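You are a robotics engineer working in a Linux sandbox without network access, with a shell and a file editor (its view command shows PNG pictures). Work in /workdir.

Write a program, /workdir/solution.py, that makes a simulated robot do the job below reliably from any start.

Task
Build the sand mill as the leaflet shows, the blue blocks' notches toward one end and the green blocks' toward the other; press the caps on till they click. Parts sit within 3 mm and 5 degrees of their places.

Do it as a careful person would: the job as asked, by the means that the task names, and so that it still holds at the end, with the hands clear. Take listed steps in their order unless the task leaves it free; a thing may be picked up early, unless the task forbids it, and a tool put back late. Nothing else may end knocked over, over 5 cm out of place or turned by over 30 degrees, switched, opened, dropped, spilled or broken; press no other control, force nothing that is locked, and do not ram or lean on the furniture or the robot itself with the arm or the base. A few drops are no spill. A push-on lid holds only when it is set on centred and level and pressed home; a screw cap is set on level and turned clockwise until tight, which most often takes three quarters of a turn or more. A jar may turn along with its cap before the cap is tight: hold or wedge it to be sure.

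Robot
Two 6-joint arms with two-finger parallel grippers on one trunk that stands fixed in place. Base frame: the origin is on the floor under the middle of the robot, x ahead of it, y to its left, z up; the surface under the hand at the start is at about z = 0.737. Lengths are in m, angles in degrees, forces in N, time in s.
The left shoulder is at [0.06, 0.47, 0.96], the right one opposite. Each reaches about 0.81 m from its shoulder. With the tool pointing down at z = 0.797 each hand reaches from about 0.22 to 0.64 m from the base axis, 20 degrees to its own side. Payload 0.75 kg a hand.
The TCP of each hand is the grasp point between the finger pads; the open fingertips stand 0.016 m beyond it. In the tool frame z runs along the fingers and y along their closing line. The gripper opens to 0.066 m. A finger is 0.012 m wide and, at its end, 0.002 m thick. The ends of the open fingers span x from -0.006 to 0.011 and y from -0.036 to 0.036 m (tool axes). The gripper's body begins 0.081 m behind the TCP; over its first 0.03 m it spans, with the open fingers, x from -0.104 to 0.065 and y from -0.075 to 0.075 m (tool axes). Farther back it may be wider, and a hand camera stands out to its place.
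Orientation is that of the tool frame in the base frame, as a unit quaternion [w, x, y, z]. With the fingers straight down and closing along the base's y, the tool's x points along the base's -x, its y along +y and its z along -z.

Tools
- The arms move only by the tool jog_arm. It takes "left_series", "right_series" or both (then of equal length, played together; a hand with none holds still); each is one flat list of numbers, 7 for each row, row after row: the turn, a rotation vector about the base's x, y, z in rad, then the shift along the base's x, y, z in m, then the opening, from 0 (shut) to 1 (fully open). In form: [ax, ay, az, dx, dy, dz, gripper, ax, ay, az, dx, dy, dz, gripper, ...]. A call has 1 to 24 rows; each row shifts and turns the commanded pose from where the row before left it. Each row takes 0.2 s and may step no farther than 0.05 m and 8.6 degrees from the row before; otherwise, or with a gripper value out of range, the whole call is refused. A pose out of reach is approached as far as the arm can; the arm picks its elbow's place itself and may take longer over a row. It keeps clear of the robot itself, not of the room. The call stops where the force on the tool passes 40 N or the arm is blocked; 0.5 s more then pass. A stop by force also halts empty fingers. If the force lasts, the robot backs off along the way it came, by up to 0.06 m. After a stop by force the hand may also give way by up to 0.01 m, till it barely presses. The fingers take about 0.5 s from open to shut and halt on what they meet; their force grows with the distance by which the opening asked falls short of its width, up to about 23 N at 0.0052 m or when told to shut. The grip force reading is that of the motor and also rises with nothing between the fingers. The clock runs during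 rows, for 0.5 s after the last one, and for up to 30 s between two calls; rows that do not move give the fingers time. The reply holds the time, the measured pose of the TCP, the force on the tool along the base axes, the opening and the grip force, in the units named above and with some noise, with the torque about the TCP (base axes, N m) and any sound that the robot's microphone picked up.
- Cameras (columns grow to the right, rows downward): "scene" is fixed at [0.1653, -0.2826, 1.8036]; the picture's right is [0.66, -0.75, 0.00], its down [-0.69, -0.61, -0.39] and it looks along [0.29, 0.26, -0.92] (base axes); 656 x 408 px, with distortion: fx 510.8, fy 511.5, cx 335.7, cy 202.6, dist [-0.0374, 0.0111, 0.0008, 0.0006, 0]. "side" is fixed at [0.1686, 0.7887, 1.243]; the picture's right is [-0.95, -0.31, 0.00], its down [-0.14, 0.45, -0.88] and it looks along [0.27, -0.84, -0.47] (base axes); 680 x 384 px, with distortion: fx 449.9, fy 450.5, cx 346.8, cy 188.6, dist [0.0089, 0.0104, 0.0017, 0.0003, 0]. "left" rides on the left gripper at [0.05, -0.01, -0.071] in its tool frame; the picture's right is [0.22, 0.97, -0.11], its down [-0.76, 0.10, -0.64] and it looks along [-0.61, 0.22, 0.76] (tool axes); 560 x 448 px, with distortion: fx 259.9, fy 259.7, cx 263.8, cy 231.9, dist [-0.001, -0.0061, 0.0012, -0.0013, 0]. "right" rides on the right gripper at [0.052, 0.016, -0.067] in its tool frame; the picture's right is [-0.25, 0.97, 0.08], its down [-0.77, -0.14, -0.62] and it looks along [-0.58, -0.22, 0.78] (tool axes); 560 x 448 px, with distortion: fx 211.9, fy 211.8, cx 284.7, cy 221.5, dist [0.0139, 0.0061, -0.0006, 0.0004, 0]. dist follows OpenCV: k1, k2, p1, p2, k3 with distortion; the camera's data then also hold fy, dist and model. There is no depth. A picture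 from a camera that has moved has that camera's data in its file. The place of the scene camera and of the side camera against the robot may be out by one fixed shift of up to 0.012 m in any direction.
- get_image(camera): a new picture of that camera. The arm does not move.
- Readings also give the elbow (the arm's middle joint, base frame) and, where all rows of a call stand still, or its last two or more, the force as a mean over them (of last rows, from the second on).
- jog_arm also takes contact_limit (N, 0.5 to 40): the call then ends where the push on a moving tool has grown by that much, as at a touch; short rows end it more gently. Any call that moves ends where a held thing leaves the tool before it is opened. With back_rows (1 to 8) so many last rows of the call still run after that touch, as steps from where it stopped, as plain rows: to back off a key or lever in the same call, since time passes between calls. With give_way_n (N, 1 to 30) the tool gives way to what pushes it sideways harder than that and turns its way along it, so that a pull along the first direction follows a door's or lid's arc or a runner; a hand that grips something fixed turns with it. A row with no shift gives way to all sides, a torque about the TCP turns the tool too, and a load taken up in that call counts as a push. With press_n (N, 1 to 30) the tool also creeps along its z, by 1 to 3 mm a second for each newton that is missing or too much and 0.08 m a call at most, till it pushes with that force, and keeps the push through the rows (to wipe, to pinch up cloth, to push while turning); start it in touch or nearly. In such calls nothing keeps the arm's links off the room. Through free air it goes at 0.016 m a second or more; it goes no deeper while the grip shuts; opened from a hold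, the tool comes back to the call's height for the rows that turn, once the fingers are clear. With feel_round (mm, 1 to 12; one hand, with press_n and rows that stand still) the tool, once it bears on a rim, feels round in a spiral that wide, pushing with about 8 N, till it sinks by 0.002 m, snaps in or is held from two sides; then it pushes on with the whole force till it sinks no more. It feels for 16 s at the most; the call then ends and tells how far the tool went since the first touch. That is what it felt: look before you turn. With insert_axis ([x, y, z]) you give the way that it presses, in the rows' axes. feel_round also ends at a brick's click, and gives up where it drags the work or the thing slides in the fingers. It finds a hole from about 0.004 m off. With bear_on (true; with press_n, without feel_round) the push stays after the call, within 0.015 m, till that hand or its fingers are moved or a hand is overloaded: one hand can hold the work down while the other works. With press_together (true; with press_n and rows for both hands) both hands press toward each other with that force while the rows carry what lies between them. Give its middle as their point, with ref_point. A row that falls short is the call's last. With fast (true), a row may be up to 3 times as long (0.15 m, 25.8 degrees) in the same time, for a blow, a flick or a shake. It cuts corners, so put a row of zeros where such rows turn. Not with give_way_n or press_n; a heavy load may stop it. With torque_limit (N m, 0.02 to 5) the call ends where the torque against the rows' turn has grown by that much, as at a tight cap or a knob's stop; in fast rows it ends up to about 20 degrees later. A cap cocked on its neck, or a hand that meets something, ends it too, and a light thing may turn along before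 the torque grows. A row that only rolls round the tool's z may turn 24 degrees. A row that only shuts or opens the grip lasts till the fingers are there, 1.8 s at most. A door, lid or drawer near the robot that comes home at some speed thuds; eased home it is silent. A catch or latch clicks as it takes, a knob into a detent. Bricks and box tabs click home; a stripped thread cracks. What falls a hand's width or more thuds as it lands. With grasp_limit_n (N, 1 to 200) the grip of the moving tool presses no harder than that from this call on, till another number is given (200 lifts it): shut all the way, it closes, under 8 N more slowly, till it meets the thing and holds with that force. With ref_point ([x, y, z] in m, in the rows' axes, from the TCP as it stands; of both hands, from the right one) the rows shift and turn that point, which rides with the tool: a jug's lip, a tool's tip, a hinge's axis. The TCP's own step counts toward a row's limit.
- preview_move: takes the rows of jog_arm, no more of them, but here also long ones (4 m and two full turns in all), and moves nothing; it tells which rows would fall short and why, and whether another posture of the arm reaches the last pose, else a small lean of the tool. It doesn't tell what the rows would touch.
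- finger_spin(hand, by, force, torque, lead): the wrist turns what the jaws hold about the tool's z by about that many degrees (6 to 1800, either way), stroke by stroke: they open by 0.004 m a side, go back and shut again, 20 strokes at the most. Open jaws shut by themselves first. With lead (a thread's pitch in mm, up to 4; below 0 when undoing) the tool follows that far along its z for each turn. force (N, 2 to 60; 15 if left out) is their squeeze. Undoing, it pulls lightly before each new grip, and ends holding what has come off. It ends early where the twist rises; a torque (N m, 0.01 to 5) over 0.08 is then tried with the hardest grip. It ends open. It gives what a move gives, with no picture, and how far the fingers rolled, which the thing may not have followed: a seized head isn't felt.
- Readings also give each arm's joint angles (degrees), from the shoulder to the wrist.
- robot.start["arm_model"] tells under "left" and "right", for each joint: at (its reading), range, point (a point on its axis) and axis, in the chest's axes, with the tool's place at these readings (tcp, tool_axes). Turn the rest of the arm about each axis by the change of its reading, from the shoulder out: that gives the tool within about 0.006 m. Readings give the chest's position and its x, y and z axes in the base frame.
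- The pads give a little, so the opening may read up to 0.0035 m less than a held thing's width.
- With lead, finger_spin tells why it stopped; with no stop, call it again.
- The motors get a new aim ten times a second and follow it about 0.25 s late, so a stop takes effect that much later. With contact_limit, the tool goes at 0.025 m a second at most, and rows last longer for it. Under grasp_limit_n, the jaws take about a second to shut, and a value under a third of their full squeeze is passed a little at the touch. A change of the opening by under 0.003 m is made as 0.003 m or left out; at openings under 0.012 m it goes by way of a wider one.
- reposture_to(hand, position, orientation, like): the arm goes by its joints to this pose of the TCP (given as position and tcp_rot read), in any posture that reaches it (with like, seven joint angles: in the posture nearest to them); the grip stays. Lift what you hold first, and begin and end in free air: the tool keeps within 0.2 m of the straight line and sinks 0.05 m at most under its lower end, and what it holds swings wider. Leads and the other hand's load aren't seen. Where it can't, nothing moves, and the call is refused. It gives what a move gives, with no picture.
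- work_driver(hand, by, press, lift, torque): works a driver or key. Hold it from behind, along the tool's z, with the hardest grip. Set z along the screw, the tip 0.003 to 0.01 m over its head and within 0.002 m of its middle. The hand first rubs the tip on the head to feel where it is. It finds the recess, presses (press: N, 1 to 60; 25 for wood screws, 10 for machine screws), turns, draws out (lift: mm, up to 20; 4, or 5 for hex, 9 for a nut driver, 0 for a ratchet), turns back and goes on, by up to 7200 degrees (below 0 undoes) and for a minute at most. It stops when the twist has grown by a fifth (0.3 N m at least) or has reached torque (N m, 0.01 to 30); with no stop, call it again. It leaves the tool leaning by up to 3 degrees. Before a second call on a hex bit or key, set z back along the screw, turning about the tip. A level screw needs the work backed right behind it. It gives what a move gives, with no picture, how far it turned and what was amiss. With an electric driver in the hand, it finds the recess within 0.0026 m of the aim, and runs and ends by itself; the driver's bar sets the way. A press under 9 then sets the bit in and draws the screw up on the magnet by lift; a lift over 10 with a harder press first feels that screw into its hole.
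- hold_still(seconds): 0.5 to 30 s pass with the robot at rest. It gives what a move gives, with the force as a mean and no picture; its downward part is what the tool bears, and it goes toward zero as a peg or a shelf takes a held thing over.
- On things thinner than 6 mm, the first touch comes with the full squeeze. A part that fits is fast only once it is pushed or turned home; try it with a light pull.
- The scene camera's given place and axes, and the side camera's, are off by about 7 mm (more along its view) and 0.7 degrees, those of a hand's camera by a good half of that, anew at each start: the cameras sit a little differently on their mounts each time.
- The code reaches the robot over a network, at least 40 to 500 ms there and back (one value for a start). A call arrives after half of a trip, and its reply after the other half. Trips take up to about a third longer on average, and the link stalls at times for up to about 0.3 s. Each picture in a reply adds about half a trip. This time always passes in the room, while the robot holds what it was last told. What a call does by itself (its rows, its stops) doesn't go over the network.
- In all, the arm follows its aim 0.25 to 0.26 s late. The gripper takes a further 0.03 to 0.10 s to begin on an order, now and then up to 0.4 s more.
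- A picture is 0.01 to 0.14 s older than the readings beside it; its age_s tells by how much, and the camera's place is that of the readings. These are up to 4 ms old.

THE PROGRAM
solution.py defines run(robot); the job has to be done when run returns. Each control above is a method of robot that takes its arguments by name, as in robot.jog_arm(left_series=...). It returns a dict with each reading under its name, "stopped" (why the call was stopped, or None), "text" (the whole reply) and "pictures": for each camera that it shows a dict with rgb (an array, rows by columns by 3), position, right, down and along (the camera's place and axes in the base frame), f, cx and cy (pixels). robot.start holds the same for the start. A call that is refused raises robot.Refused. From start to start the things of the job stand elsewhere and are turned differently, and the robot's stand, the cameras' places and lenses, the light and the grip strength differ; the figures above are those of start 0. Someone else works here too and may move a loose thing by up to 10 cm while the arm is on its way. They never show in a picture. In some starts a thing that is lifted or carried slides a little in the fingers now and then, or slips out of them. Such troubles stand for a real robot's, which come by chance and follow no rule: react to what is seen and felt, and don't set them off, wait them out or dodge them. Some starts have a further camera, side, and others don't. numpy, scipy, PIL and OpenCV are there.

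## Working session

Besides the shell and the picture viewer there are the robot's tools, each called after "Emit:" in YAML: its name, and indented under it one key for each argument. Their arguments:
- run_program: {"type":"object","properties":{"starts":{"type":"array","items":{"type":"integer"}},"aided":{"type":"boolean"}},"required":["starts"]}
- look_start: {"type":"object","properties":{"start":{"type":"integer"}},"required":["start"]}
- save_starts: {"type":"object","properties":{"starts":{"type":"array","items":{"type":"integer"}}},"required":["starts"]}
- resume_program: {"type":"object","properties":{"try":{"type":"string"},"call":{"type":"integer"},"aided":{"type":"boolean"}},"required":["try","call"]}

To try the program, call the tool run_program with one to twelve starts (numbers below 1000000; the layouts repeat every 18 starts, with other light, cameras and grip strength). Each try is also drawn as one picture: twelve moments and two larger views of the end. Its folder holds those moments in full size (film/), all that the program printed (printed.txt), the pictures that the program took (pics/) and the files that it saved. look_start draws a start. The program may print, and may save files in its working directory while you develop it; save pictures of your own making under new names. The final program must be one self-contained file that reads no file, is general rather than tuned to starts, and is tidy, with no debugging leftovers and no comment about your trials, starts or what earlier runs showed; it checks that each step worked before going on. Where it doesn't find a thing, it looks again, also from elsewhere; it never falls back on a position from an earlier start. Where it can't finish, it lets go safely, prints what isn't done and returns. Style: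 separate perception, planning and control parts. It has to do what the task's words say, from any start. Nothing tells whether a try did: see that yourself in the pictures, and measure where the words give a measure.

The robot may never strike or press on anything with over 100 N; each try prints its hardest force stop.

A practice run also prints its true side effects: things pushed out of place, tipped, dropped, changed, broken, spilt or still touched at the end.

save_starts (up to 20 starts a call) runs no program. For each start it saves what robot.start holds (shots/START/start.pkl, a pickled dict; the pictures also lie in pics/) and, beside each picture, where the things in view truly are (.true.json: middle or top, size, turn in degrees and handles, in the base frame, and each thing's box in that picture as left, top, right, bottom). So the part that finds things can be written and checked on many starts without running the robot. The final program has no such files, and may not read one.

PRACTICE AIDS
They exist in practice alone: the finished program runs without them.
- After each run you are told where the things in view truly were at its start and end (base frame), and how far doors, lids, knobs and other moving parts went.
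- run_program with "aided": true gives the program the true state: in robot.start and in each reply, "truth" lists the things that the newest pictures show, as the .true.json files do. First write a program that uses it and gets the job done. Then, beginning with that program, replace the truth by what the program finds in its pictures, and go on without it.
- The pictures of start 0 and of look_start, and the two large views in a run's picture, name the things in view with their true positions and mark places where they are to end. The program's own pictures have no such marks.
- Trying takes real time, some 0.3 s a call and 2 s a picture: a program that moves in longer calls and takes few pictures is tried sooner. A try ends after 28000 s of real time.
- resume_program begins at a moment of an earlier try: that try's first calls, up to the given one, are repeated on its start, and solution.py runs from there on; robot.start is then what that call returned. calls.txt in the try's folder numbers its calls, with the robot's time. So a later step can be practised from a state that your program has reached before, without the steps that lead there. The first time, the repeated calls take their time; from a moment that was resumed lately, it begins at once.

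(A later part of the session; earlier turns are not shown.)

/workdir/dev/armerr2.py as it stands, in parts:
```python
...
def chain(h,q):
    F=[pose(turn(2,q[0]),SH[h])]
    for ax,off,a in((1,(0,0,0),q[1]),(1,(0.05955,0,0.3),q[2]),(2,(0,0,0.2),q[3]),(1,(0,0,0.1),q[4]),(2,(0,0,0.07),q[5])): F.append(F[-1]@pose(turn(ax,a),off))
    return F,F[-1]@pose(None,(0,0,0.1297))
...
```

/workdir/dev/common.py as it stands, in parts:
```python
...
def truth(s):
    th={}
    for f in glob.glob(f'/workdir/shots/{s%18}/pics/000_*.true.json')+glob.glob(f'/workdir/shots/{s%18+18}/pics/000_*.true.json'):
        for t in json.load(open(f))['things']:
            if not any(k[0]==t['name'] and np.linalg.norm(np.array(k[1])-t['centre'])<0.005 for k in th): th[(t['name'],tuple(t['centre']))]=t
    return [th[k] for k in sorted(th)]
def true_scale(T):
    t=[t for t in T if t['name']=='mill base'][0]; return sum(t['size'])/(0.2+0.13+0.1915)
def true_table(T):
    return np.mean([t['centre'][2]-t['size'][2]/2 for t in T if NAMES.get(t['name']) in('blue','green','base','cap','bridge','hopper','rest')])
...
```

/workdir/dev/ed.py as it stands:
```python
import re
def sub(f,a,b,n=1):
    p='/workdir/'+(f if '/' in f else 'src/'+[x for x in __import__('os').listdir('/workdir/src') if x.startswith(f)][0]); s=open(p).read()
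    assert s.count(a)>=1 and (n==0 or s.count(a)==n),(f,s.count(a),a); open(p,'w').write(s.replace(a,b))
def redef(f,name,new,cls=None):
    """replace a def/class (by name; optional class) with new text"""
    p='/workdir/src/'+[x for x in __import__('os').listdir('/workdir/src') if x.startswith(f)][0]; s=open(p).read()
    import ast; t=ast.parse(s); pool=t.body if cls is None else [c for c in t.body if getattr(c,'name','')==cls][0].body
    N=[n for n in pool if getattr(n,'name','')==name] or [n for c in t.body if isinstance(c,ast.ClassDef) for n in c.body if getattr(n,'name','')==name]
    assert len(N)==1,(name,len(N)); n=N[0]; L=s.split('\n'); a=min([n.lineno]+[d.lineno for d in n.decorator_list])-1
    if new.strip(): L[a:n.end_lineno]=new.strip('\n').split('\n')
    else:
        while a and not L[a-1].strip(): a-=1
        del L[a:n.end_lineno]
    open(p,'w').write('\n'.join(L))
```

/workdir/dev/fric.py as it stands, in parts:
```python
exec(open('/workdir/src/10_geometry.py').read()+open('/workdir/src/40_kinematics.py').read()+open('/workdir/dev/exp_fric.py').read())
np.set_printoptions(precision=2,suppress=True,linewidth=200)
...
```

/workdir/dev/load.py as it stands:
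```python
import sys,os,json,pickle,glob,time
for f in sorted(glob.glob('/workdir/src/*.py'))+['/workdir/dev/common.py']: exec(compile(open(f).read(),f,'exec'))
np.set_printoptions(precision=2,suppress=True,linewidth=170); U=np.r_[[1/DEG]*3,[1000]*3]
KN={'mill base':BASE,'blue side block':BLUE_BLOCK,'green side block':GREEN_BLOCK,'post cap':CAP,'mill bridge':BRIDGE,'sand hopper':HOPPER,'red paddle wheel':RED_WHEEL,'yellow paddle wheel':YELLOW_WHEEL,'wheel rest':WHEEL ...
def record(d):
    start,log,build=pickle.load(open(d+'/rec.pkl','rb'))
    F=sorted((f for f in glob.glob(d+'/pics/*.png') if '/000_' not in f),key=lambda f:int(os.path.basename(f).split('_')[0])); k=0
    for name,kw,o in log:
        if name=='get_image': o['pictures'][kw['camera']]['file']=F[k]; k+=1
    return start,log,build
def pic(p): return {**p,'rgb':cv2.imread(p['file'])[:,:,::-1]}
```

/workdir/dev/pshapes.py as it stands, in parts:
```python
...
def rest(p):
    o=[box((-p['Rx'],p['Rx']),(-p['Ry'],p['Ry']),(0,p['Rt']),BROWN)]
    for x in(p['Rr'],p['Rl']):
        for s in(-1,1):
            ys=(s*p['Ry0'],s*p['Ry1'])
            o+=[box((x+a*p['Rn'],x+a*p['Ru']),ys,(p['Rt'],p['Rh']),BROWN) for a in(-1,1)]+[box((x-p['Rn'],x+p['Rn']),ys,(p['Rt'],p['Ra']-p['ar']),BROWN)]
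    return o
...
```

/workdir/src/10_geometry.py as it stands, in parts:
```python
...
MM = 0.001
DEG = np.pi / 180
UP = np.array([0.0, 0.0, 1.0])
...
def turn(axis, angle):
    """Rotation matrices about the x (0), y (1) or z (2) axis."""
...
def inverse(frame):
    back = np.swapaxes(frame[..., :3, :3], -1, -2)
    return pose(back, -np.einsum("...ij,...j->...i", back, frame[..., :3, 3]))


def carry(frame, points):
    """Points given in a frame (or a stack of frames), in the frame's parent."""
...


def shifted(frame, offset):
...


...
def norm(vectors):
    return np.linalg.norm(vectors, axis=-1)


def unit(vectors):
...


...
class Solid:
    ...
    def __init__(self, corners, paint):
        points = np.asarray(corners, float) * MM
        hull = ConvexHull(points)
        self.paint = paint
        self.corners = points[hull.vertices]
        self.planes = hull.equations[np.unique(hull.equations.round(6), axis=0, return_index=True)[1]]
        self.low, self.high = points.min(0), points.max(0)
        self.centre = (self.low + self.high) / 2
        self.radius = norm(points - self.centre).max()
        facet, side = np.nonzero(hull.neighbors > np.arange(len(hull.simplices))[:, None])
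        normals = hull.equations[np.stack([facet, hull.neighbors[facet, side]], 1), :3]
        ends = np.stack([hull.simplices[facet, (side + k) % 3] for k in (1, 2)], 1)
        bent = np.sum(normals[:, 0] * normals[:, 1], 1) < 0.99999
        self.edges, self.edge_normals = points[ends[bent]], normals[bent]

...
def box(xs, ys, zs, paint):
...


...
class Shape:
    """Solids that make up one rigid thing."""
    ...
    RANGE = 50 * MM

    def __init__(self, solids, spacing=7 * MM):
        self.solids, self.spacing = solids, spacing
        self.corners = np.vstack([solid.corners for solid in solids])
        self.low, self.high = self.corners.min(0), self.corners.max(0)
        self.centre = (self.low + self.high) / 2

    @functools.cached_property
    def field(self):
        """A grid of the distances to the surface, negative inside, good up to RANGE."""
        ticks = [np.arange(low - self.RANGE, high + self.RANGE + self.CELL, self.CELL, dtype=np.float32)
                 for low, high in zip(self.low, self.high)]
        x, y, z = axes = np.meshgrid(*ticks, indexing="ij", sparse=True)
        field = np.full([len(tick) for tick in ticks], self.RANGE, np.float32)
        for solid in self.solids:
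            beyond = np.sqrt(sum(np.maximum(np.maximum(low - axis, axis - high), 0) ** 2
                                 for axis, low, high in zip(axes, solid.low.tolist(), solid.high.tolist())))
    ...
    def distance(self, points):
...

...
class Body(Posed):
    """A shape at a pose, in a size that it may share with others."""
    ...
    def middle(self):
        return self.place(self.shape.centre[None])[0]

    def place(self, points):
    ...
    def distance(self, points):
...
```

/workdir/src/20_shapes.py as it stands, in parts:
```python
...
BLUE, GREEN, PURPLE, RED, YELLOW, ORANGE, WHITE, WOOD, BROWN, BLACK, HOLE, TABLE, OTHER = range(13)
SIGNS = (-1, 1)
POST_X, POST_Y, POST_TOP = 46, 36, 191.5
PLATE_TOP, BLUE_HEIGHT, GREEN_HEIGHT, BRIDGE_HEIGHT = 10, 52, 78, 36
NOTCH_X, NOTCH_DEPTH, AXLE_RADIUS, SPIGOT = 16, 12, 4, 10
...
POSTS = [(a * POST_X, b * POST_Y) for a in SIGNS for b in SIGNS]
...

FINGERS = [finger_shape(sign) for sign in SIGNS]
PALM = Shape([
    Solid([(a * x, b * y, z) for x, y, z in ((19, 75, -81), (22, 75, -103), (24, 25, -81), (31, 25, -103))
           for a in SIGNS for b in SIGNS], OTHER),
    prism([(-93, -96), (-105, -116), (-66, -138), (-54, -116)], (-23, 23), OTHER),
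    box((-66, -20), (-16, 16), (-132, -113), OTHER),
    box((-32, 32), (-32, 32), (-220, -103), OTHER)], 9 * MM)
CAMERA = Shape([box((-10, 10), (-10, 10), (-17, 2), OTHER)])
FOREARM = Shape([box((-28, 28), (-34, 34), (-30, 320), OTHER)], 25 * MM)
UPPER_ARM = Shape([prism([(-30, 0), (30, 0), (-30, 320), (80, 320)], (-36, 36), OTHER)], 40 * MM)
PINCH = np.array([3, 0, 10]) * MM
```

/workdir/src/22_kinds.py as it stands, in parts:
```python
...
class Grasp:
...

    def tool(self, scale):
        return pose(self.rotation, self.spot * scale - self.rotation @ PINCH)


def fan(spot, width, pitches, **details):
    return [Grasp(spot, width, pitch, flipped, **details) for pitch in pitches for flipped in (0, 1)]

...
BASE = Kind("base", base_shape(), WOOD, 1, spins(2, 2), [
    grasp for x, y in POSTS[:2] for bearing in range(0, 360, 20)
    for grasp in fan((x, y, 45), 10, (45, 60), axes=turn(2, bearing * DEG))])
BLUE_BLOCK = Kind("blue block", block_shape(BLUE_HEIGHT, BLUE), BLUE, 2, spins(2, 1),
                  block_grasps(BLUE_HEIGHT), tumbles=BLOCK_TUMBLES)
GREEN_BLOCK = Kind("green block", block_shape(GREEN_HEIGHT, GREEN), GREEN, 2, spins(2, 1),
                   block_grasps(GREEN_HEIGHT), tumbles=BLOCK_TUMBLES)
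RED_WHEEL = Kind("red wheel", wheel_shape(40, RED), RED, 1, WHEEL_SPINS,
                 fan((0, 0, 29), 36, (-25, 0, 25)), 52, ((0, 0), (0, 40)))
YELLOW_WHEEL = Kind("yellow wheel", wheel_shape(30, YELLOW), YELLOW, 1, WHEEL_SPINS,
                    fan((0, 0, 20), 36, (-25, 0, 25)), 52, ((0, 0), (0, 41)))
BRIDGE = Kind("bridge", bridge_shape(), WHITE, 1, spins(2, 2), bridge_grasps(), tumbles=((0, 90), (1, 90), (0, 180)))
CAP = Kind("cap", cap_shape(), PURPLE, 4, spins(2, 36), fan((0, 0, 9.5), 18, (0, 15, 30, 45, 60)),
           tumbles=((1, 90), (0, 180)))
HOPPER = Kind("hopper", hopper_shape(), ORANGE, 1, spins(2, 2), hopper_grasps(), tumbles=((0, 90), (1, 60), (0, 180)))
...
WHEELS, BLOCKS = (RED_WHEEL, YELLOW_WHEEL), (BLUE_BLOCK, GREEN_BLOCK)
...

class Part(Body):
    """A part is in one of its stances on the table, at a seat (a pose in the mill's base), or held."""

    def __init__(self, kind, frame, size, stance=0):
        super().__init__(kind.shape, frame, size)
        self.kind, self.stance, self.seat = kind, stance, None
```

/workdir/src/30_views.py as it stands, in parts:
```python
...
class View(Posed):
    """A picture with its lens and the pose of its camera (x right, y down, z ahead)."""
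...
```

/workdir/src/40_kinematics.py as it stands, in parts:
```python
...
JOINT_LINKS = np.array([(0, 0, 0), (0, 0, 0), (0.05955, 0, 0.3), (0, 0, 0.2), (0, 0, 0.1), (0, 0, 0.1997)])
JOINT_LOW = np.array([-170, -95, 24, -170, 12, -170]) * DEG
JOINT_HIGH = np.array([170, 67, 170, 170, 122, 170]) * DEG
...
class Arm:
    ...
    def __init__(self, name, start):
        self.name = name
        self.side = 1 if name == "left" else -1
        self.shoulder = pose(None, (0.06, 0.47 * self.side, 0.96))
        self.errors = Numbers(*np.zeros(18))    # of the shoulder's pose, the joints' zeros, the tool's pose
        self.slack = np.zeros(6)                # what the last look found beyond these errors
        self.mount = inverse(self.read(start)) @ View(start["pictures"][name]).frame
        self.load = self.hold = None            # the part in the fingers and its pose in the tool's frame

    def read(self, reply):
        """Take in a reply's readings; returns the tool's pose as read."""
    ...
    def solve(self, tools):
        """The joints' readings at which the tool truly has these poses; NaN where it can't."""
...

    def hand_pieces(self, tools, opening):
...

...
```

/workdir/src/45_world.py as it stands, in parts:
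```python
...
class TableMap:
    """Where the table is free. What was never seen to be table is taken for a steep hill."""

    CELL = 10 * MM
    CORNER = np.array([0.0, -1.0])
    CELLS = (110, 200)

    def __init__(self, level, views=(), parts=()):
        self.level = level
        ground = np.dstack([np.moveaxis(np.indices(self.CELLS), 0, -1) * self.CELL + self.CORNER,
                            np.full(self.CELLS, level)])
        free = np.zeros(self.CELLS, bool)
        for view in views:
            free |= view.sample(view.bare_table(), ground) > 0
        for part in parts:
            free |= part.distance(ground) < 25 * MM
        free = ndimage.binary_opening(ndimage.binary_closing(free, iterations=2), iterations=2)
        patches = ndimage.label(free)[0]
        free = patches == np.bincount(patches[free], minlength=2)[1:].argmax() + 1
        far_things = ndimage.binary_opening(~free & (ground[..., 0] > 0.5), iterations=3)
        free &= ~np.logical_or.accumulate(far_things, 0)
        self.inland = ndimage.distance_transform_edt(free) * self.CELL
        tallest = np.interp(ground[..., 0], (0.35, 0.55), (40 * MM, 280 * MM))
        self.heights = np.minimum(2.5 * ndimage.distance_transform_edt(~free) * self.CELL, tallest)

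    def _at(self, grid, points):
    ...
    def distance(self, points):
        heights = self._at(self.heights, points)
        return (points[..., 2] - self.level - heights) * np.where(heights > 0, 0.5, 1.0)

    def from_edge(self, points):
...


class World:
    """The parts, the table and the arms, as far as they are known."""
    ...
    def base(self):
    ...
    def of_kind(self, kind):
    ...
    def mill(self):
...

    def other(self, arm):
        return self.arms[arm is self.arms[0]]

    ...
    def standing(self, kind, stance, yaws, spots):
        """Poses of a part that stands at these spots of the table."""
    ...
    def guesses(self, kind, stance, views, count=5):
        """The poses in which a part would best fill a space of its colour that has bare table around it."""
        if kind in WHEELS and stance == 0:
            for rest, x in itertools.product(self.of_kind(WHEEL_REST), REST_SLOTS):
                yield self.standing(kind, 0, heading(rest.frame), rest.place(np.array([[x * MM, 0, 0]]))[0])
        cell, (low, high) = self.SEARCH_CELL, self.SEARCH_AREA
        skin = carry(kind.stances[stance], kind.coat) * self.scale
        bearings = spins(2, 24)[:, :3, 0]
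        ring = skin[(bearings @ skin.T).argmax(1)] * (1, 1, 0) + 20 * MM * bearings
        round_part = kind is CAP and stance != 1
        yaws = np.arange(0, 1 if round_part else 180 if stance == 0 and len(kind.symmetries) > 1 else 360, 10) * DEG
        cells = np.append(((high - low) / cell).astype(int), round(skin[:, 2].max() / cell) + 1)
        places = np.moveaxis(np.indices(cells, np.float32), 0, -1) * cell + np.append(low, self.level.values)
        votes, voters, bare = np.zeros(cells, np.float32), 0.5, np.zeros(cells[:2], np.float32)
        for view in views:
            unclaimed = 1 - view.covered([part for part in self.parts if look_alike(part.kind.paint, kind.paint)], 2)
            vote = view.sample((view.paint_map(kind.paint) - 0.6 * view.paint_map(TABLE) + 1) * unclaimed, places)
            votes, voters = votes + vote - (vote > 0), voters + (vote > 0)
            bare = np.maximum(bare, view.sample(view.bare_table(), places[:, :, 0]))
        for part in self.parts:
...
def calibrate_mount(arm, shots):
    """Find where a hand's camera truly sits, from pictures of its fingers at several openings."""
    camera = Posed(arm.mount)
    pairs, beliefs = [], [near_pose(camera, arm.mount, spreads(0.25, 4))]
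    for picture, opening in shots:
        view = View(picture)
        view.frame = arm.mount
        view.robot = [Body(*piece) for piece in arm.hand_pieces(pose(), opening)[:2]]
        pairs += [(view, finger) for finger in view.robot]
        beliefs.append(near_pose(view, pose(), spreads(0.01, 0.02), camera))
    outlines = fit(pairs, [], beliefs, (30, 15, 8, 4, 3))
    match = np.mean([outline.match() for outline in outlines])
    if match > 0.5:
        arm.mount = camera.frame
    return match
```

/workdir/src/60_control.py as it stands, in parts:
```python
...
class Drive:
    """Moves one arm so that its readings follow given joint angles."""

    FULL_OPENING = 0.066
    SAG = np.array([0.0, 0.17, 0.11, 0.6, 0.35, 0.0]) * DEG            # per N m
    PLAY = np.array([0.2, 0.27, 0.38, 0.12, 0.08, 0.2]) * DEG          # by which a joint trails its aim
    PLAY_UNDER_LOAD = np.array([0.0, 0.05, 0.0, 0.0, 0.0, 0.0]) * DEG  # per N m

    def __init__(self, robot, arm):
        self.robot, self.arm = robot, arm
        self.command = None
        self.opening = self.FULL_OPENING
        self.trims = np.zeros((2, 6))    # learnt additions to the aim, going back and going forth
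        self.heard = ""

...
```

```bash
cd /workdir && export OMP_NUM_THREADS=1 OPENBLAS_NUM_THREADS=1; cat > /tmp/e.py <<'E'
exec(open('/workdir/dev/ed.py').read())
sub('45','''        tallest = np.interp(ground[..., 0], (0.35, 0.55), (40 * MM, 280 * MM))
        self.heights = np.minimum(2.5 * ndimage.distance_transform_edt(~free) * self.CELL, tallest)
''','''        beyond = ndimage.distance_transform_edt(~free) * self.CELL
        tallest = np.interp(ground[..., 0], (0.40, 0.55), (40 * MM, 280 * MM))
        self.heights = np.where(abs(ground[..., 1]) > 0.62, 8 * beyond, np.minimum(2.5 * beyond, tallest))
''')
sub('45','''        return (points[..., 2] - self.level - heights) * np.where(heights > 0, 0.5, 1.0)
''','''        platform = np.maximum(points[..., 0] - self.PLATFORM_FRONT, points[..., 2] - self.PLATFORM_TOP)
        return np.minimum((points[..., 2] - self.level - heights) * np.where(heights > 0, 0.5, 1.0), platform)

    def rough_distance(self, points):
        return np.zeros(points.shape[:-1])
''')
sub('45','''    CELLS = (110, 200)
''','''    CELLS = (110, 200)
    PLATFORM_FRONT, PLATFORM_TOP = 0.185, 0.84    # of the robot's own stand
''')
sub('10','''        return self.place(self.shape.centre[None])[0]
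''','''        return self.place(self.shape.centre[None])[..., 0, :]
''')
open('/workdir/src/10_geometry.py','a').write('''
    def rough_distance(self, points):
        local = (points - self.frame[:3, 3]) @ self.frame[:3, :3]
        return norm(local - local.clip(self.shape.low * self.scale, self.shape.high * self.scale))

    def at(self, frame):
        return Body(self.shape, frame, self.size)
''')
sub('22','''    def tool(self, scale):
        return pose(self.rotation, self.spot * scale - self.rotation @ PINCH)
''','''    def tool(self, scale):
        return pose(self.rotation, self.spot * scale - self.rotation @ PINCH)

    def opening(self, scale):
        return min(self.width * scale + 14 * MM, FULL_OPENING)
''')
sub('20','PINCH =','FULL_OPENING = 66 * MM\nPINCH =')
sub('60','    FULL_OPENING = 0.066\n','')
sub('60','self.FULL_OPENING','FULL_OPENING',0)
redef('40','hand_pieces','''
    def hand(self, tools, opening):
        """The fingers, the palm and the camera, for a tool pose or a stack of them."""
        fingers = [Body(shape, tools @ pose(None, (0, sign * opening / 2, 0))) for shape, sign in zip(FINGERS, SIGNS)]
        return fingers + [Body(PALM, tools), Body(CAMERA, tools @ self.mount)]
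''')
redef('40','pieces','')
redef('40','bodies','''
    def bodies(self, angles=None, opening=None):
        frames = self.frames(self.angles if angles is None else angles)
        hand = self.hand(frames[-1], self.opening if opening is None else opening)
        return hand + [Body(FOREARM, frames[2]), Body(UPPER_ARM, frames[1])]
''')
sub('40','''        self.shoulder = pose(''','''        self.park = np.array([-10 * self.side, -20, 100, 0, 85, 0]) * DEG
        self.shoulder = pose(''')
sub('45','[Body(*piece) for piece in arm.hand_pieces(pose(), opening)[:2]]','arm.hand(pose(), opening)[:2]')
sub('22','''

class Part(Body):''','''

class Seat:
    """A part's place in the frame of the mill's base, and the height at which it first meets the mill (mm)."""

    def __init__(self, kind, position, entry, yaw=0):
        self.kind, self.position, self.yaw = kind, np.array(position) * MM, yaw * DEG
        self.travel = (entry - position[2]) * MM
        self.rise = max(entry + 12, POST_TOP + 20 - kind.shape.low[2] / MM) * MM - self.position[2]

    def pose(self, scale):
        return pose(turn(2, self.yaw), self.position * scale)


BLUE_TOP = PLATE_TOP + BLUE_HEIGHT
GREEN_TOP = BLUE_TOP + GREEN_HEIGHT
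BRIDGE_TOP = GREEN_TOP + BRIDGE_HEIGHT
LEAFLET = (
    [Seat(BLUE_BLOCK, (0, sign * POST_Y, PLATE_TOP), POST_TOP) for sign in SIGNS]
    + [Seat(RED_WHEEL, (NOTCH_X, 0, BLUE_TOP - NOTCH_DEPTH + AXLE_RADIUS), BLUE_TOP + AXLE_RADIUS)]
    + [Seat(GREEN_BLOCK, (0, sign * POST_Y, BLUE_TOP), POST_TOP, 180) for sign in SIGNS]
    + [Seat(YELLOW_WHEEL, (-NOTCH_X, 0, GREEN_TOP - NOTCH_DEPTH + AXLE_RADIUS), GREEN_TOP + AXLE_RADIUS),
       Seat(BRIDGE, (0, 0, GREEN_TOP), POST_TOP)]
    + [Seat(CAP, (x, y, BRIDGE_TOP), POST_TOP) for x, y in POSTS]
    + [Seat(HOPPER, (0, 0, BRIDGE_TOP - SPIGOT), BRIDGE_TOP)])


class Part(Body):''')
sub('22','at a seat (a pose in the mill\'s base), or held','at its seat in the mill, or held')
E
python3 /tmp/e.py
cat > src/50_planning.py <<'E'


# =====================================================================================
# Planning: free paths
# =====================================================================================

TIGHT, ROOMY, FREE = 5 * MM, 16 * MM, 28 * MM


def clearances(bodies, obstacles):
    """For bodies with stacks of poses, the least gap at each pose. Fingers may come closer than the rest."""
    least = np.full(len(bodies[0].frame), Shape.RANGE)
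    for body in bodies:
        reach = norm(body.shape.high - body.shape.low) * body.scale / 2 + FREE
        middles, allowance = body.middle, TIGHT * (body.shape in FINGERS)
        skin = body.place(body.shape.skin)
        for obstacle in obstacles:
            near = obstacle.rough_distance(middles) < reach
            if near.any():
                least[near] = np.minimum(least[near], obstacle.distance(skin[near]).min(1) + allowance)
    return least


def folds(arm, angles):
    """Whether the hand would come too near its own arm."""
    frames = arm.frames(angles)
    corners = np.vstack([solid.corners for solid in PALM.solids[:-1]])
    return any(shape.distance(carry(inverse(frames[link]) @ frames[-1], corners)).min() < 12 * MM
               for shape, link in ((UPPER_ARM, 1), (FOREARM, 2)))


def strain(angles):
    """How awkward postures are to work in; infinite where they leave no room to correct."""
    _, shoulder, elbow, roll, bend, spin = np.moveaxis(angles / DEG, -1, 0)
    excess = np.array([(55 - elbow) / 25, (40 - bend) / 21, (bend - 100) / 18, (abs(roll) - 80) / 80,
                       (abs(spin) - 140) / 22, (shoulder - 50) / 14]).clip(0)
    return np.where(np.all(excess < 1, 0), 3 * np.sum(excess ** 2, 0), np.inf)


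def surroundings(world, *without):
    return [world.table] + [part for part in world.parts if part not in without]


def line(arm, tool, offset, spacing=15 * MM):
    """Joint angles along a straight shift of the tool."""
    return arm.solve(shifted(tool, np.linspace(0, offset, int(norm(offset) / spacing) + 2)))


def plan_path(world, arm, goal):
    """Waypoints that take an arm and its load to a posture, clear of everything; None if there are none."""
    obstacles = surroundings(world, arm.load) + world.other(arm).bodies()
    ends = np.array([arm.angles, goal])

    def gaps(angles):
        load = [arm.load.at(arm.tool(angles) @ arm.hold)] if arm.load else []
        return clearances(arm.bodies(angles) + load, obstacles)

    def spans(route):
        tools = arm.tool(np.array(route))
        return norm(np.diff(tools[:, :3, 3], axis=0)) + 0.08 * norm(np.diff(route, axis=0))

    def clear(route, wanted):
        marks = np.append(0, np.cumsum(spans(route)))
        for spacing in (80 * MM, 12 * MM):
            along = np.linspace(0, marks[-1], int(marks[-1] / spacing) + 3)
            angles = np.column_stack([np.interp(along, marks, joint) for joint in np.transpose(route)])
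            near_ends = np.minimum(end_gaps[0] + 0.2 * along, end_gaps[1] + 0.2 * along[::-1]) - 4 * MM
            if np.any(gaps(angles) < np.minimum(wanted, near_ends)) or folds(arm, angles[1:]):
                return False
        return True

    end_gaps = gaps(ends)
    raised = [[[]] + [[angles] for height in (0.04, 0.1, 0.17, 0.25)
                      for angles in (arm.solve(shifted(arm.tool(end), height * UP)), end - (0, 2 * height, 0, 0, 0, 0))
                      if np.isfinite(angles).all()] for end in ends]
    vias = [first + last for first in raised[0] for last in raised[1]]
    vias += [first + [arm.park] + last for first in raised[0][::2] for last in raised[1][::2]]
    scatter = np.random.default_rng(0).normal((0, -15, 0, 0, 0, 0), (20, 20, 20, 20, 20, 30), (60, 2, 6)) * DEG
    vias += [list((ends + each).clip(JOINT_LOW + 0.15, JOINT_HIGH - 0.15)) for each in scatter]
    routes = sorted(([ends[0], *via, goal] for via in vias), key=lambda route: spans(route).sum())
    return next((route[1:] for wanted in (FREE, ROOMY) for route in routes if clear(route, wanted)), None)


def way_out(arm, tool, opening, obstacles, least=TIGHT):
    """The straight way on which the open hand best leaves a place, and its smallest gaps summed up as a cost."""
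    back = -tool[:3, 2]
    best, cheapest = None, np.inf
    for direction in (back, unit(back + UP), UP, unit(back * (1, 1, 0.3)))[:1 if back[2] > 0.98 else 4]:
        path = line(arm, tool, 180 * MM * direction)
        path = path[np.logical_and.accumulate(np.isfinite(path).all(1))]
        if len(path) < 4:
            continue
        gaps = clearances(arm.bodies(path[:6], opening), obstacles)
        if gaps.min() >= least and gaps[3:].max() < FREE and len(path) > 6:
            gaps = np.append(gaps, clearances(arm.bodies(path[6:], opening), obstacles))
        end = 3 + np.minimum(gaps[3:], FREE).argmax()
        cost = np.sum((1 - gaps[1:end + 1] / ROOMY).clip(0) ** 2) + 3 * max(0.0, 1 - gaps[end] / FREE)
        if gaps[:end + 1].min() >= least and gaps[end] >= ROOMY and cost < cheapest - 0.1:
            best, cheapest = path[:end + 1], cost
        if cheapest < 0.3:
            break
    return best, cheapest


# =====================================================================================
# Planning: how to hold a part
# =====================================================================================

class Holds:
    """The ways to hold a part at any of some poses and to raise it from there.

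    Costs are indexed by pose, arm, grasp and symmetry; each is checked for collisions only when it matters.
    """

    UNCHECKED = 1.0

    def __init__(self, world, part, frames, rise):
        self.world, self.part, self.frames, self.rise = world, part, np.array(frames), rise
        grips = np.array([grasp.tool(world.scale) for grasp in part.kind.grasps])
        self.tools = self.frames[:, None, None] @ (part.kind.symmetries @ grips[:, None])
        self.costs = np.stack([reach_costs(arm, self.tools, rise) for arm in world.arms], 1) + self.UNCHECKED
        self.least = self.costs.min(-1)
        self.ways = {}

    def best(self, *index):
        return (*index, self.costs[index].argmin())

    def checked(self, *index):
        """Whether the best symmetry for a pose, arm and grasp has been checked; if not, it is now."""
        choice = self.best(*index)
        if choice in self.ways:
            return True
        self.ways[choice], cost = self._check(*choice)
        self.costs[choice] += cost - self.UNCHECKED
        self.least[index] = self.costs[index].min()
        return False

    def _check(self, place, hand, grasp, symmetry):
        arm, tool = self.world.arms[hand], self.tools[place, grasp, symmetry]
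        opening = self.part.kind.grasps[grasp].opening(self.world.scale)
        table, *others = surroundings(self.world, self.part)
        everything = [table, *others, self.part.at(self.frames[place])]
        column = line(arm, tool, self.rise * UP, 20 * MM)
        if not np.isfinite(strain(column)).all() or folds(arm, column):
            return None, np.inf
        if clearances(arm.bodies(column[:1], opening), everything)[0] < TIGHT:
            return None, np.inf
        gap = clearances(arm.bodies(column, opening), others).min()
        way, cost = way_out(arm, tool, opening, everything) if gap >= TIGHT else (None, np.inf)
        return way, cost + crowding(gap)


def crowding(gap):
    return np.where(gap < TIGHT, np.inf, 6 * (1 - gap / ROOMY).clip(0) ** 2)


def reach_costs(arm, tools, rise):
    """How awkward it is for an arm to take these tool poses and to rise from them."""
    costs = np.full(tools.shape[:-2], np.inf)
    wrists = tools[..., :3, 3] - JOINT_LINKS[5, 2] * tools[..., :3, 2]
    likely = (tools[..., 2, 2] < -0.25) & (norm(wrists - arm.shoulder[:3, 3]) < 0.62)
    costs[likely] = np.maximum(*(strain(arm.solve(shifted(tools[likely], height * UP))) for height in (0, rise)))
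    return costs


class Transfer:
    """An arm takes a part with a grasp and sets it down at a goal, which may be a seat."""

    def __init__(self, start, end, place, hand, grasp, cost):
        self.part, self.arm, self.grasp = start.part, start.world.arms[hand], start.part.kind.grasps[grasp]
        taking, leaving = start.best(0, hand, grasp), end.best(place, hand, grasp)
        self.symmetry = self.part.kind.symmetries[taking[-1]]
        self.way_in, self.lift = start.ways[taking][::-1], start.rise
        self.goal, self.rise = end.frames[place] @ self.part.kind.symmetries[leaving[-1]], end.rise
        self.cost, self.seat = cost, None


def cheapest_chain(chain, grasp_costs, place_costs=0.0, patience=400):
    """The first transfer of the cheapest way through a chain of Holds, one of which may offer many poses."""
    def at(holds, place):
        return place if len(holds.frames) > 1 else 0

    def legs(place):
        return [before.least[at(before, place)] + after.least[at(after, place)] + costs
                for before, after, costs in zip(chain, chain[1:], grasp_costs)]

    count = max(len(holds.frames) for holds in chain)
    totals = np.array([sum(leg.min() for leg in legs(place)) for place in range(count)])
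    for _ in range(patience):
        place = np.argmin(totals + place_costs)
        if not np.isfinite(totals[place]):
            break
        picks = [np.unravel_index(leg.argmin(), leg.shape) for leg in legs(place)]
        links = [(holds, pick) for pair, pick in zip(zip(chain, chain[1:]), picks) for holds in pair]
        if all(holds.checked(at(holds, place), *pick) for holds, pick in sorted(links, key=lambda link: len(link[0].frames))):
            return Transfer(chain[0], chain[1], at(chain[1], place), *picks[0], totals[place])
        totals[place] = sum(leg.min() for leg in legs(place))
    return None


def where_it_lies(world, part):
    return Holds(world, part, [part.frame], (65 if part.kind in WHEELS else 35) * MM)


def clearings(world, part, stances, keep_clear):
    """Poses on the table in which a part would have room, and what speaks against each."""
    spots = np.mgrid[0.25:0.62:0.04, -0.50:0.51:0.04].reshape(2, -1).T
    frames = np.concatenate([world.standing(part.kind, stance, yaw, spots)
                             for stance in stances for yaw in part.kind.yaws(stance, 20)])
    frames = frames[world.table.from_edge(part.at(frames).place(part.shape.outline)).min(1) > 30 * MM]
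    gaps = clearances([part.at(frames)], surroundings(world, part)[1:] + keep_clear)
    frames = frames[gaps > FREE]
    return frames, 4 * norm(frames[:, :3, 3] - part.frame[:3, 3]) + 40 * (Shape.RANGE - gaps[gaps > FREE])


def plan_fitting(world, seat):
    """The next transfer toward filling a seat: straight there, or else to where the part can be taken better."""
    parts = [part for part in world.of_kind(seat.kind) if part.seat is None]
    loose = np.array([grasp.cost for grasp in seat.kind.grasps])
    exact = np.array([grasp.cost if grasp.exact else np.inf for grasp in seat.kind.grasps])
    ends = [(where_it_lies(world, part), Holds(world, part, [world.seat_frame(seat)], seat.rise * world.scale))
            for part in parts]
    found = [transfer for pair in ends if (transfer := cheapest_chain(pair, [exact]))]
    for transfer in found:
        transfer.seat = seat
    for start, end in ends * (not found):
        frames, costs = clearings(world, start.part, (0,), [world.work_space()])
        if len(frames):
            found.append(cheapest_chain([start, Holds(world, start.part, frames, 35 * MM), end], [loose, exact], costs))
    return min(filter(None, found), key=lambda transfer: transfer.cost, default=None)
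E
cat > /tmp/e.py <<'E'
exec(open('/workdir/dev/ed.py').read())
sub('22','''    @functools.cached_property
    def coat''','''    def yaws(self, stance, step):
        """The different turns that the part can have in a stance, by steps of so many degrees."""
        upward = self.stances[stance][2, :3]
        repeats = np.sum(upward @ self.symmetries[:, :3, :3] @ upward > 0.9999)
        return np.arange(0, 360 / repeats, step) * DEG

    @functools.cached_property
    def coat''')
sub('45','''        round_part = kind is CAP and stance != 1
        yaws = np.arange(0, 1 if round_part else 180 if stance == 0 and len(kind.symmetries) > 1 else 360, 10) * DEG
''','''        yaws = kind.yaws(stance, 10)
''')
sub('10','''        self.centre = (self.low + self.high) / 2

    @functools''','''        self.centre = (self.low + self.high) / 2
        self.outline = np.array(list(itertools.product(*zip(self.low, self.high))))

    @functools''')
sub('45','''    def other(self''','''    def seat_frame(self, seat):
        return self.base.frame @ seat.pose(self.scale)

    def work_space(self, frame=None):
        """The room around the mill in which nothing is put down."""
        return Body(WORK_SPACE, self.base.frame if frame is None else frame, self.size)

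    def other(self''')
sub('20','FINGERS = [','WORK_SPACE = Shape([box((-135, 135), (-80, 80), (0, 20), OTHER)])\nFINGERS = [')
E
python3 /tmp/e.py
cat > dev/tw.py <<'E'
exec(open('/workdir/dev/load.py').read())
def true_world(s):
    st=pickle.load(open(f'/workdir/shots/{s}/start.pkl','rb')); W=World(st); T=truth(s)
    W.size.values[0]=true_scale(T); W.level.values[0]=true_table(T)
    for t in T:
        if t['name'] in KN:
            k=KN[t['name']]; W.parts.append(Part(k,W.standing(k,0,(t['yaw']+180*(k is GREEN_BLOCK))*DEG,t['centre']),W.size))
    V=[]
    for s2 in (s%18,s%18+18,s%18+36):
        st2=pickle.load(open(f'/workdir/shots/{s2}/start.pkl','rb')); V+=[View(st2['pictures'][c]) for c in ('scene','side') if c in st2['pictures']]
    W.table=TableMap(W.level.values[0],V,W.parts)
    for a in W.arms: a.angles=a.park
    return W
E
cat > /tmp/a.py <<'E'
exec(open('/workdir/dev/tw.py').read())
for s in (1,9):
  W=true_world(s); print('scale',W.scale); mill=[Body(BASE.shape,pose(),W.size)]
  for seat in LEAFLET:
    k=seat.kind; a=W.arms[k not in (BLUE_BLOCK,GREEN_BLOCK,CAP)]; F=seat.pose(W.scale); R=[]; t0=time.time(); me=Body(k.shape,F,W.size)
    for g in k.grasps:
        if not g.exact: continue
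        T=F@k.symmetries@g.tool(W.scale); T=T[T[:,2,2]<-.25]
        if not len(T): continue
        T=T[clearances(a.hand(T,g.opening(W.scale)),mill+[me])>=TIGHT]
        for t in T:
            gap=clearances(a.hand(shifted(t,np.linspace(0,seat.rise*W.scale*UP,8)),g.opening(W.scale)),mill).min()
            if gap>=TIGHT: R.append((g.cost+crowding(gap),g,t,gap))
    R.sort(key=lambda r:r[0]); print(k.name,len(R),round(time.time()-t0,1),' '.join('[%.1f x%d z%d p%d cam%+.1f g%d]'%(c,g.spot[0]*1000,g.spot[2]*1000,np.arccos(-t[2,2])/DEG,t[2,0] if abs(t[2,0])>.1 else t[0,0],gap*1000) for c,g,t,gap in R[:(12 if k is BLUE_BLOCK else 3)]))
    mill.append(me)
E
python3 /tmp/a.py
```

```text
scale 0.9242569511025885
blue block 64 0.2 [1.1 x32 z36 p56 cam-0.8 g16] [1.1 x-32 z36 p56 cam-0.8 g16] [1.3 x32 z36 p56 cam+0.8 g13] [1.3 x-32 z36 p56 cam+0.8 g13] [1.4 x32 z36 p65 cam+0.9 g16] [1.4 x32 z36 p65 cam-0.9 g17] [1.4 x-32 z36 p65 cam-0.9 g17] [1.4 x-32 z36 p65 cam+0.9 g16] [1.6 x48 z36 p48 cam-0.7 g15] [1.6 x-48 z36 p48 cam-0.7 g15] [1.6 x48 z36 p48 cam+0.7 g14] [1.6 x-48 z36 p48 cam+0.7 g14]
blue block 64 0.1 [1.1 x32 z36 p56 cam-0.8 g16] [1.1 x-32 z36 p56 cam-0.8 g16] [1.3 x32 z36 p56 cam+0.8 g13] [1.3 x-32 z36 p56 cam+0.8 g13] [1.4 x32 z36 p65 cam+0.9 g16] [1.4 x32 z36 p65 cam-0.9 g17] [1.4 x-32 z36 p65 cam-0.9 g17] [1.4 x-32 z36 p65 cam+0.9 g16] [1.6 x48 z36 p48 cam-0.7 g15] [1.6 x-48 z36 p48 cam-0.7 g15] [1.6 x48 z36 p48 cam+0.7 g14] [1.6 x-48 z36 p48 cam+0.7 g14]
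red wheel 10 0.1 [1.0 x0 z29 p4 cam+1.0 g9] [1.0 x0 z29 p4 cam+1.0 g9] [1.4 x0 z29 p0 cam+1.0 g8]
green block 140 0.2 [0.0 x0 z62 p0 cam+1.0 g15] [0.0 x0 z62 p0 cam-1.0 g15] [0.0 x0 z62 p14 cam+0.3 g18]
green block 140 0.2 [0.0 x0 z62 p0 cam+1.0 g15] [0.0 x0 z62 p0 cam-1.0 g15] [0.0 x0 z62 p14 cam+0.3 g18]
yellow wheel 74 0.1 [0.6 x0 z20 p19 cam+0.3 g11] [0.6 x0 z20 p19 cam+0.3 g11] [0.7 x0 z20 p0 cam-1.0 g10]
bridge 56 0.1 [0.7 x22 z29 p14 cam-0.3 g13] [0.7 x22 z29 p15 cam-0.3 g13] [0.8 x22 z29 p0 cam-0.0 g12]
cap 349 0.5 [0.6 x0 z9 p0 cam-1.0 g10] [0.6 x0 z9 p0 cam-1.0 g10] [0.6 x0 z9 p0 cam+1.0 g10]
cap 344 0.5 [0.6 x0 z9 p0 cam-1.0 g10] [0.6 x0 z9 p0 cam-1.0 g10] [0.6 x0 z9 p0 cam+1.0 g10]
cap 345 0.5 [0.6 x0 z9 p0 cam-1.0 g10] [0.6 x0 z9 p0 cam-1.0 g10] [0.6 x0 z9 p0 cam+1.0 g10]
cap 340 0.6 [0.6 x0 z9 p0 cam-1.0 g10] [0.6 x0 z9 p0 cam-1.0 g10] [0.6 x0 z9 p0 cam+1.0 g10]
hopper 52 0.1 [0.0 x0 z42 p0 cam-1.0 g29] [0.0 x0 z42 p0 cam+1.0 g29] [0.0 x0 z42 p0 cam+1.0 g29]
scale 1.0604026845637584
blue block 40 0.1 [1.3 x32 z36 p56 cam-0.8 g13] [1.3 x-32 z36 p56 cam-0.8 g13] [1.4 x32 z36 p65 cam+0.9 g17] [1.4 x32 z36 p65 cam-0.9 g18] [1.4 x-32 z36 p65 cam-0.9 g18] [1.4 x-32 z36 p65 cam+0.9 g17] [1.8 x48 z36 p56 cam+0.8 g17] [1.8 x48 z36 p56 cam-0.8 g17] [1.8 x-48 z36 p56 cam-0.8 g17] [1.8 x-48 z36 p56 cam+0.8 g17] [1.8 x48 z36 p48 cam+0.7 g13] [1.8 x-48 z36 p48 cam+0.7 g13]
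blue block 40 0.1 [1.3 x32 z36 p56 cam-0.8 g13] [1.3 x-32 z36 p56 cam-0.8 g13] [1.4 x32 z36 p65 cam+0.9 g17] [1.4 x32 z36 p65 cam-0.9 g18] [1.4 x-32 z36 p65 cam-0.9 g18] [1.4 x-32 z36 p65 cam+0.9 g17] [1.8 x48 z36 p56 cam+0.8 g17] [1.8 x48 z36 p56 cam-0.8 g17] [1.8 x-48 z36 p56 cam-0.8 g17] [1.8 x-48 z36 p56 cam+0.8 g17] [1.8 x48 z36 p48 cam+0.7 g13] [1.8 x-48 z36 p48 cam+0.7 g13]
red wheel 10 0.1 [1.6 x0 z29 p9 cam+0.2 g8] [1.6 x0 z29 p10 cam+0.2 g8] [1.9 x0 z29 p4 cam+1.0 g7]
green block 132 0.2 [0.5 x32 z62 p0 cam+1.0 g18] [0.5 x32 z62 p0 cam-1.0 g19] [0.5 x-32 z62 p0 cam+1.0 g19]
green block 132 0.2 [0.5 x32 z62 p0 cam+1.0 g18] [0.5 x32 z62 p0 cam-1.0 g19] [0.5 x-32 z62 p0 cam+1.0 g19]
yellow wheel 76 0.1 [0.3 x0 z20 p14 cam+0.3 g13] [0.3 x0 z20 p15 cam+0.3 g13] [0.3 x0 z20 p19 cam+0.3 g13]
bridge 59 0.1 [0.5 x22 z29 p14 cam-0.3 g15] [0.5 x22 z29 p15 cam-0.3 g15] [0.6 x22 z29 p0 cam-0.0 g14]
cap 340 0.4 [0.3 x0 z9 p0 cam-1.0 g12] [0.3 x0 z9 p0 cam+1.0 g12] [0.3 x0 z9 p0 cam+1.0 g12]
cap 339 0.5 [0.3 x0 z9 p0 cam-1.0 g12] [0.3 x0 z9 p0 cam+1.0 g12] [0.3 x0 z9 p0 cam+1.0 g12]
cap 338 0.5 [0.3 x0 z9 p0 cam-1.0 g12] [0.3 x0 z9 p0 cam+1.0 g12] [0.3 x0 z9 p0 cam+1.0 g12]
cap 337 0.5 [0.3 x0 z9 p0 cam-1.0 g12] [0.3 x0 z9 p0 cam+1.0 g12] [0.3 x0 z9 p0 cam+1.0 g12]
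hopper 52 0.1 [0.0 x0 z42 p0 cam-1.0 g32] [0.0 x0 z42 p0 cam+1.0 g32] [0.0 x0 z42 p0 cam+1.0 g32]
```

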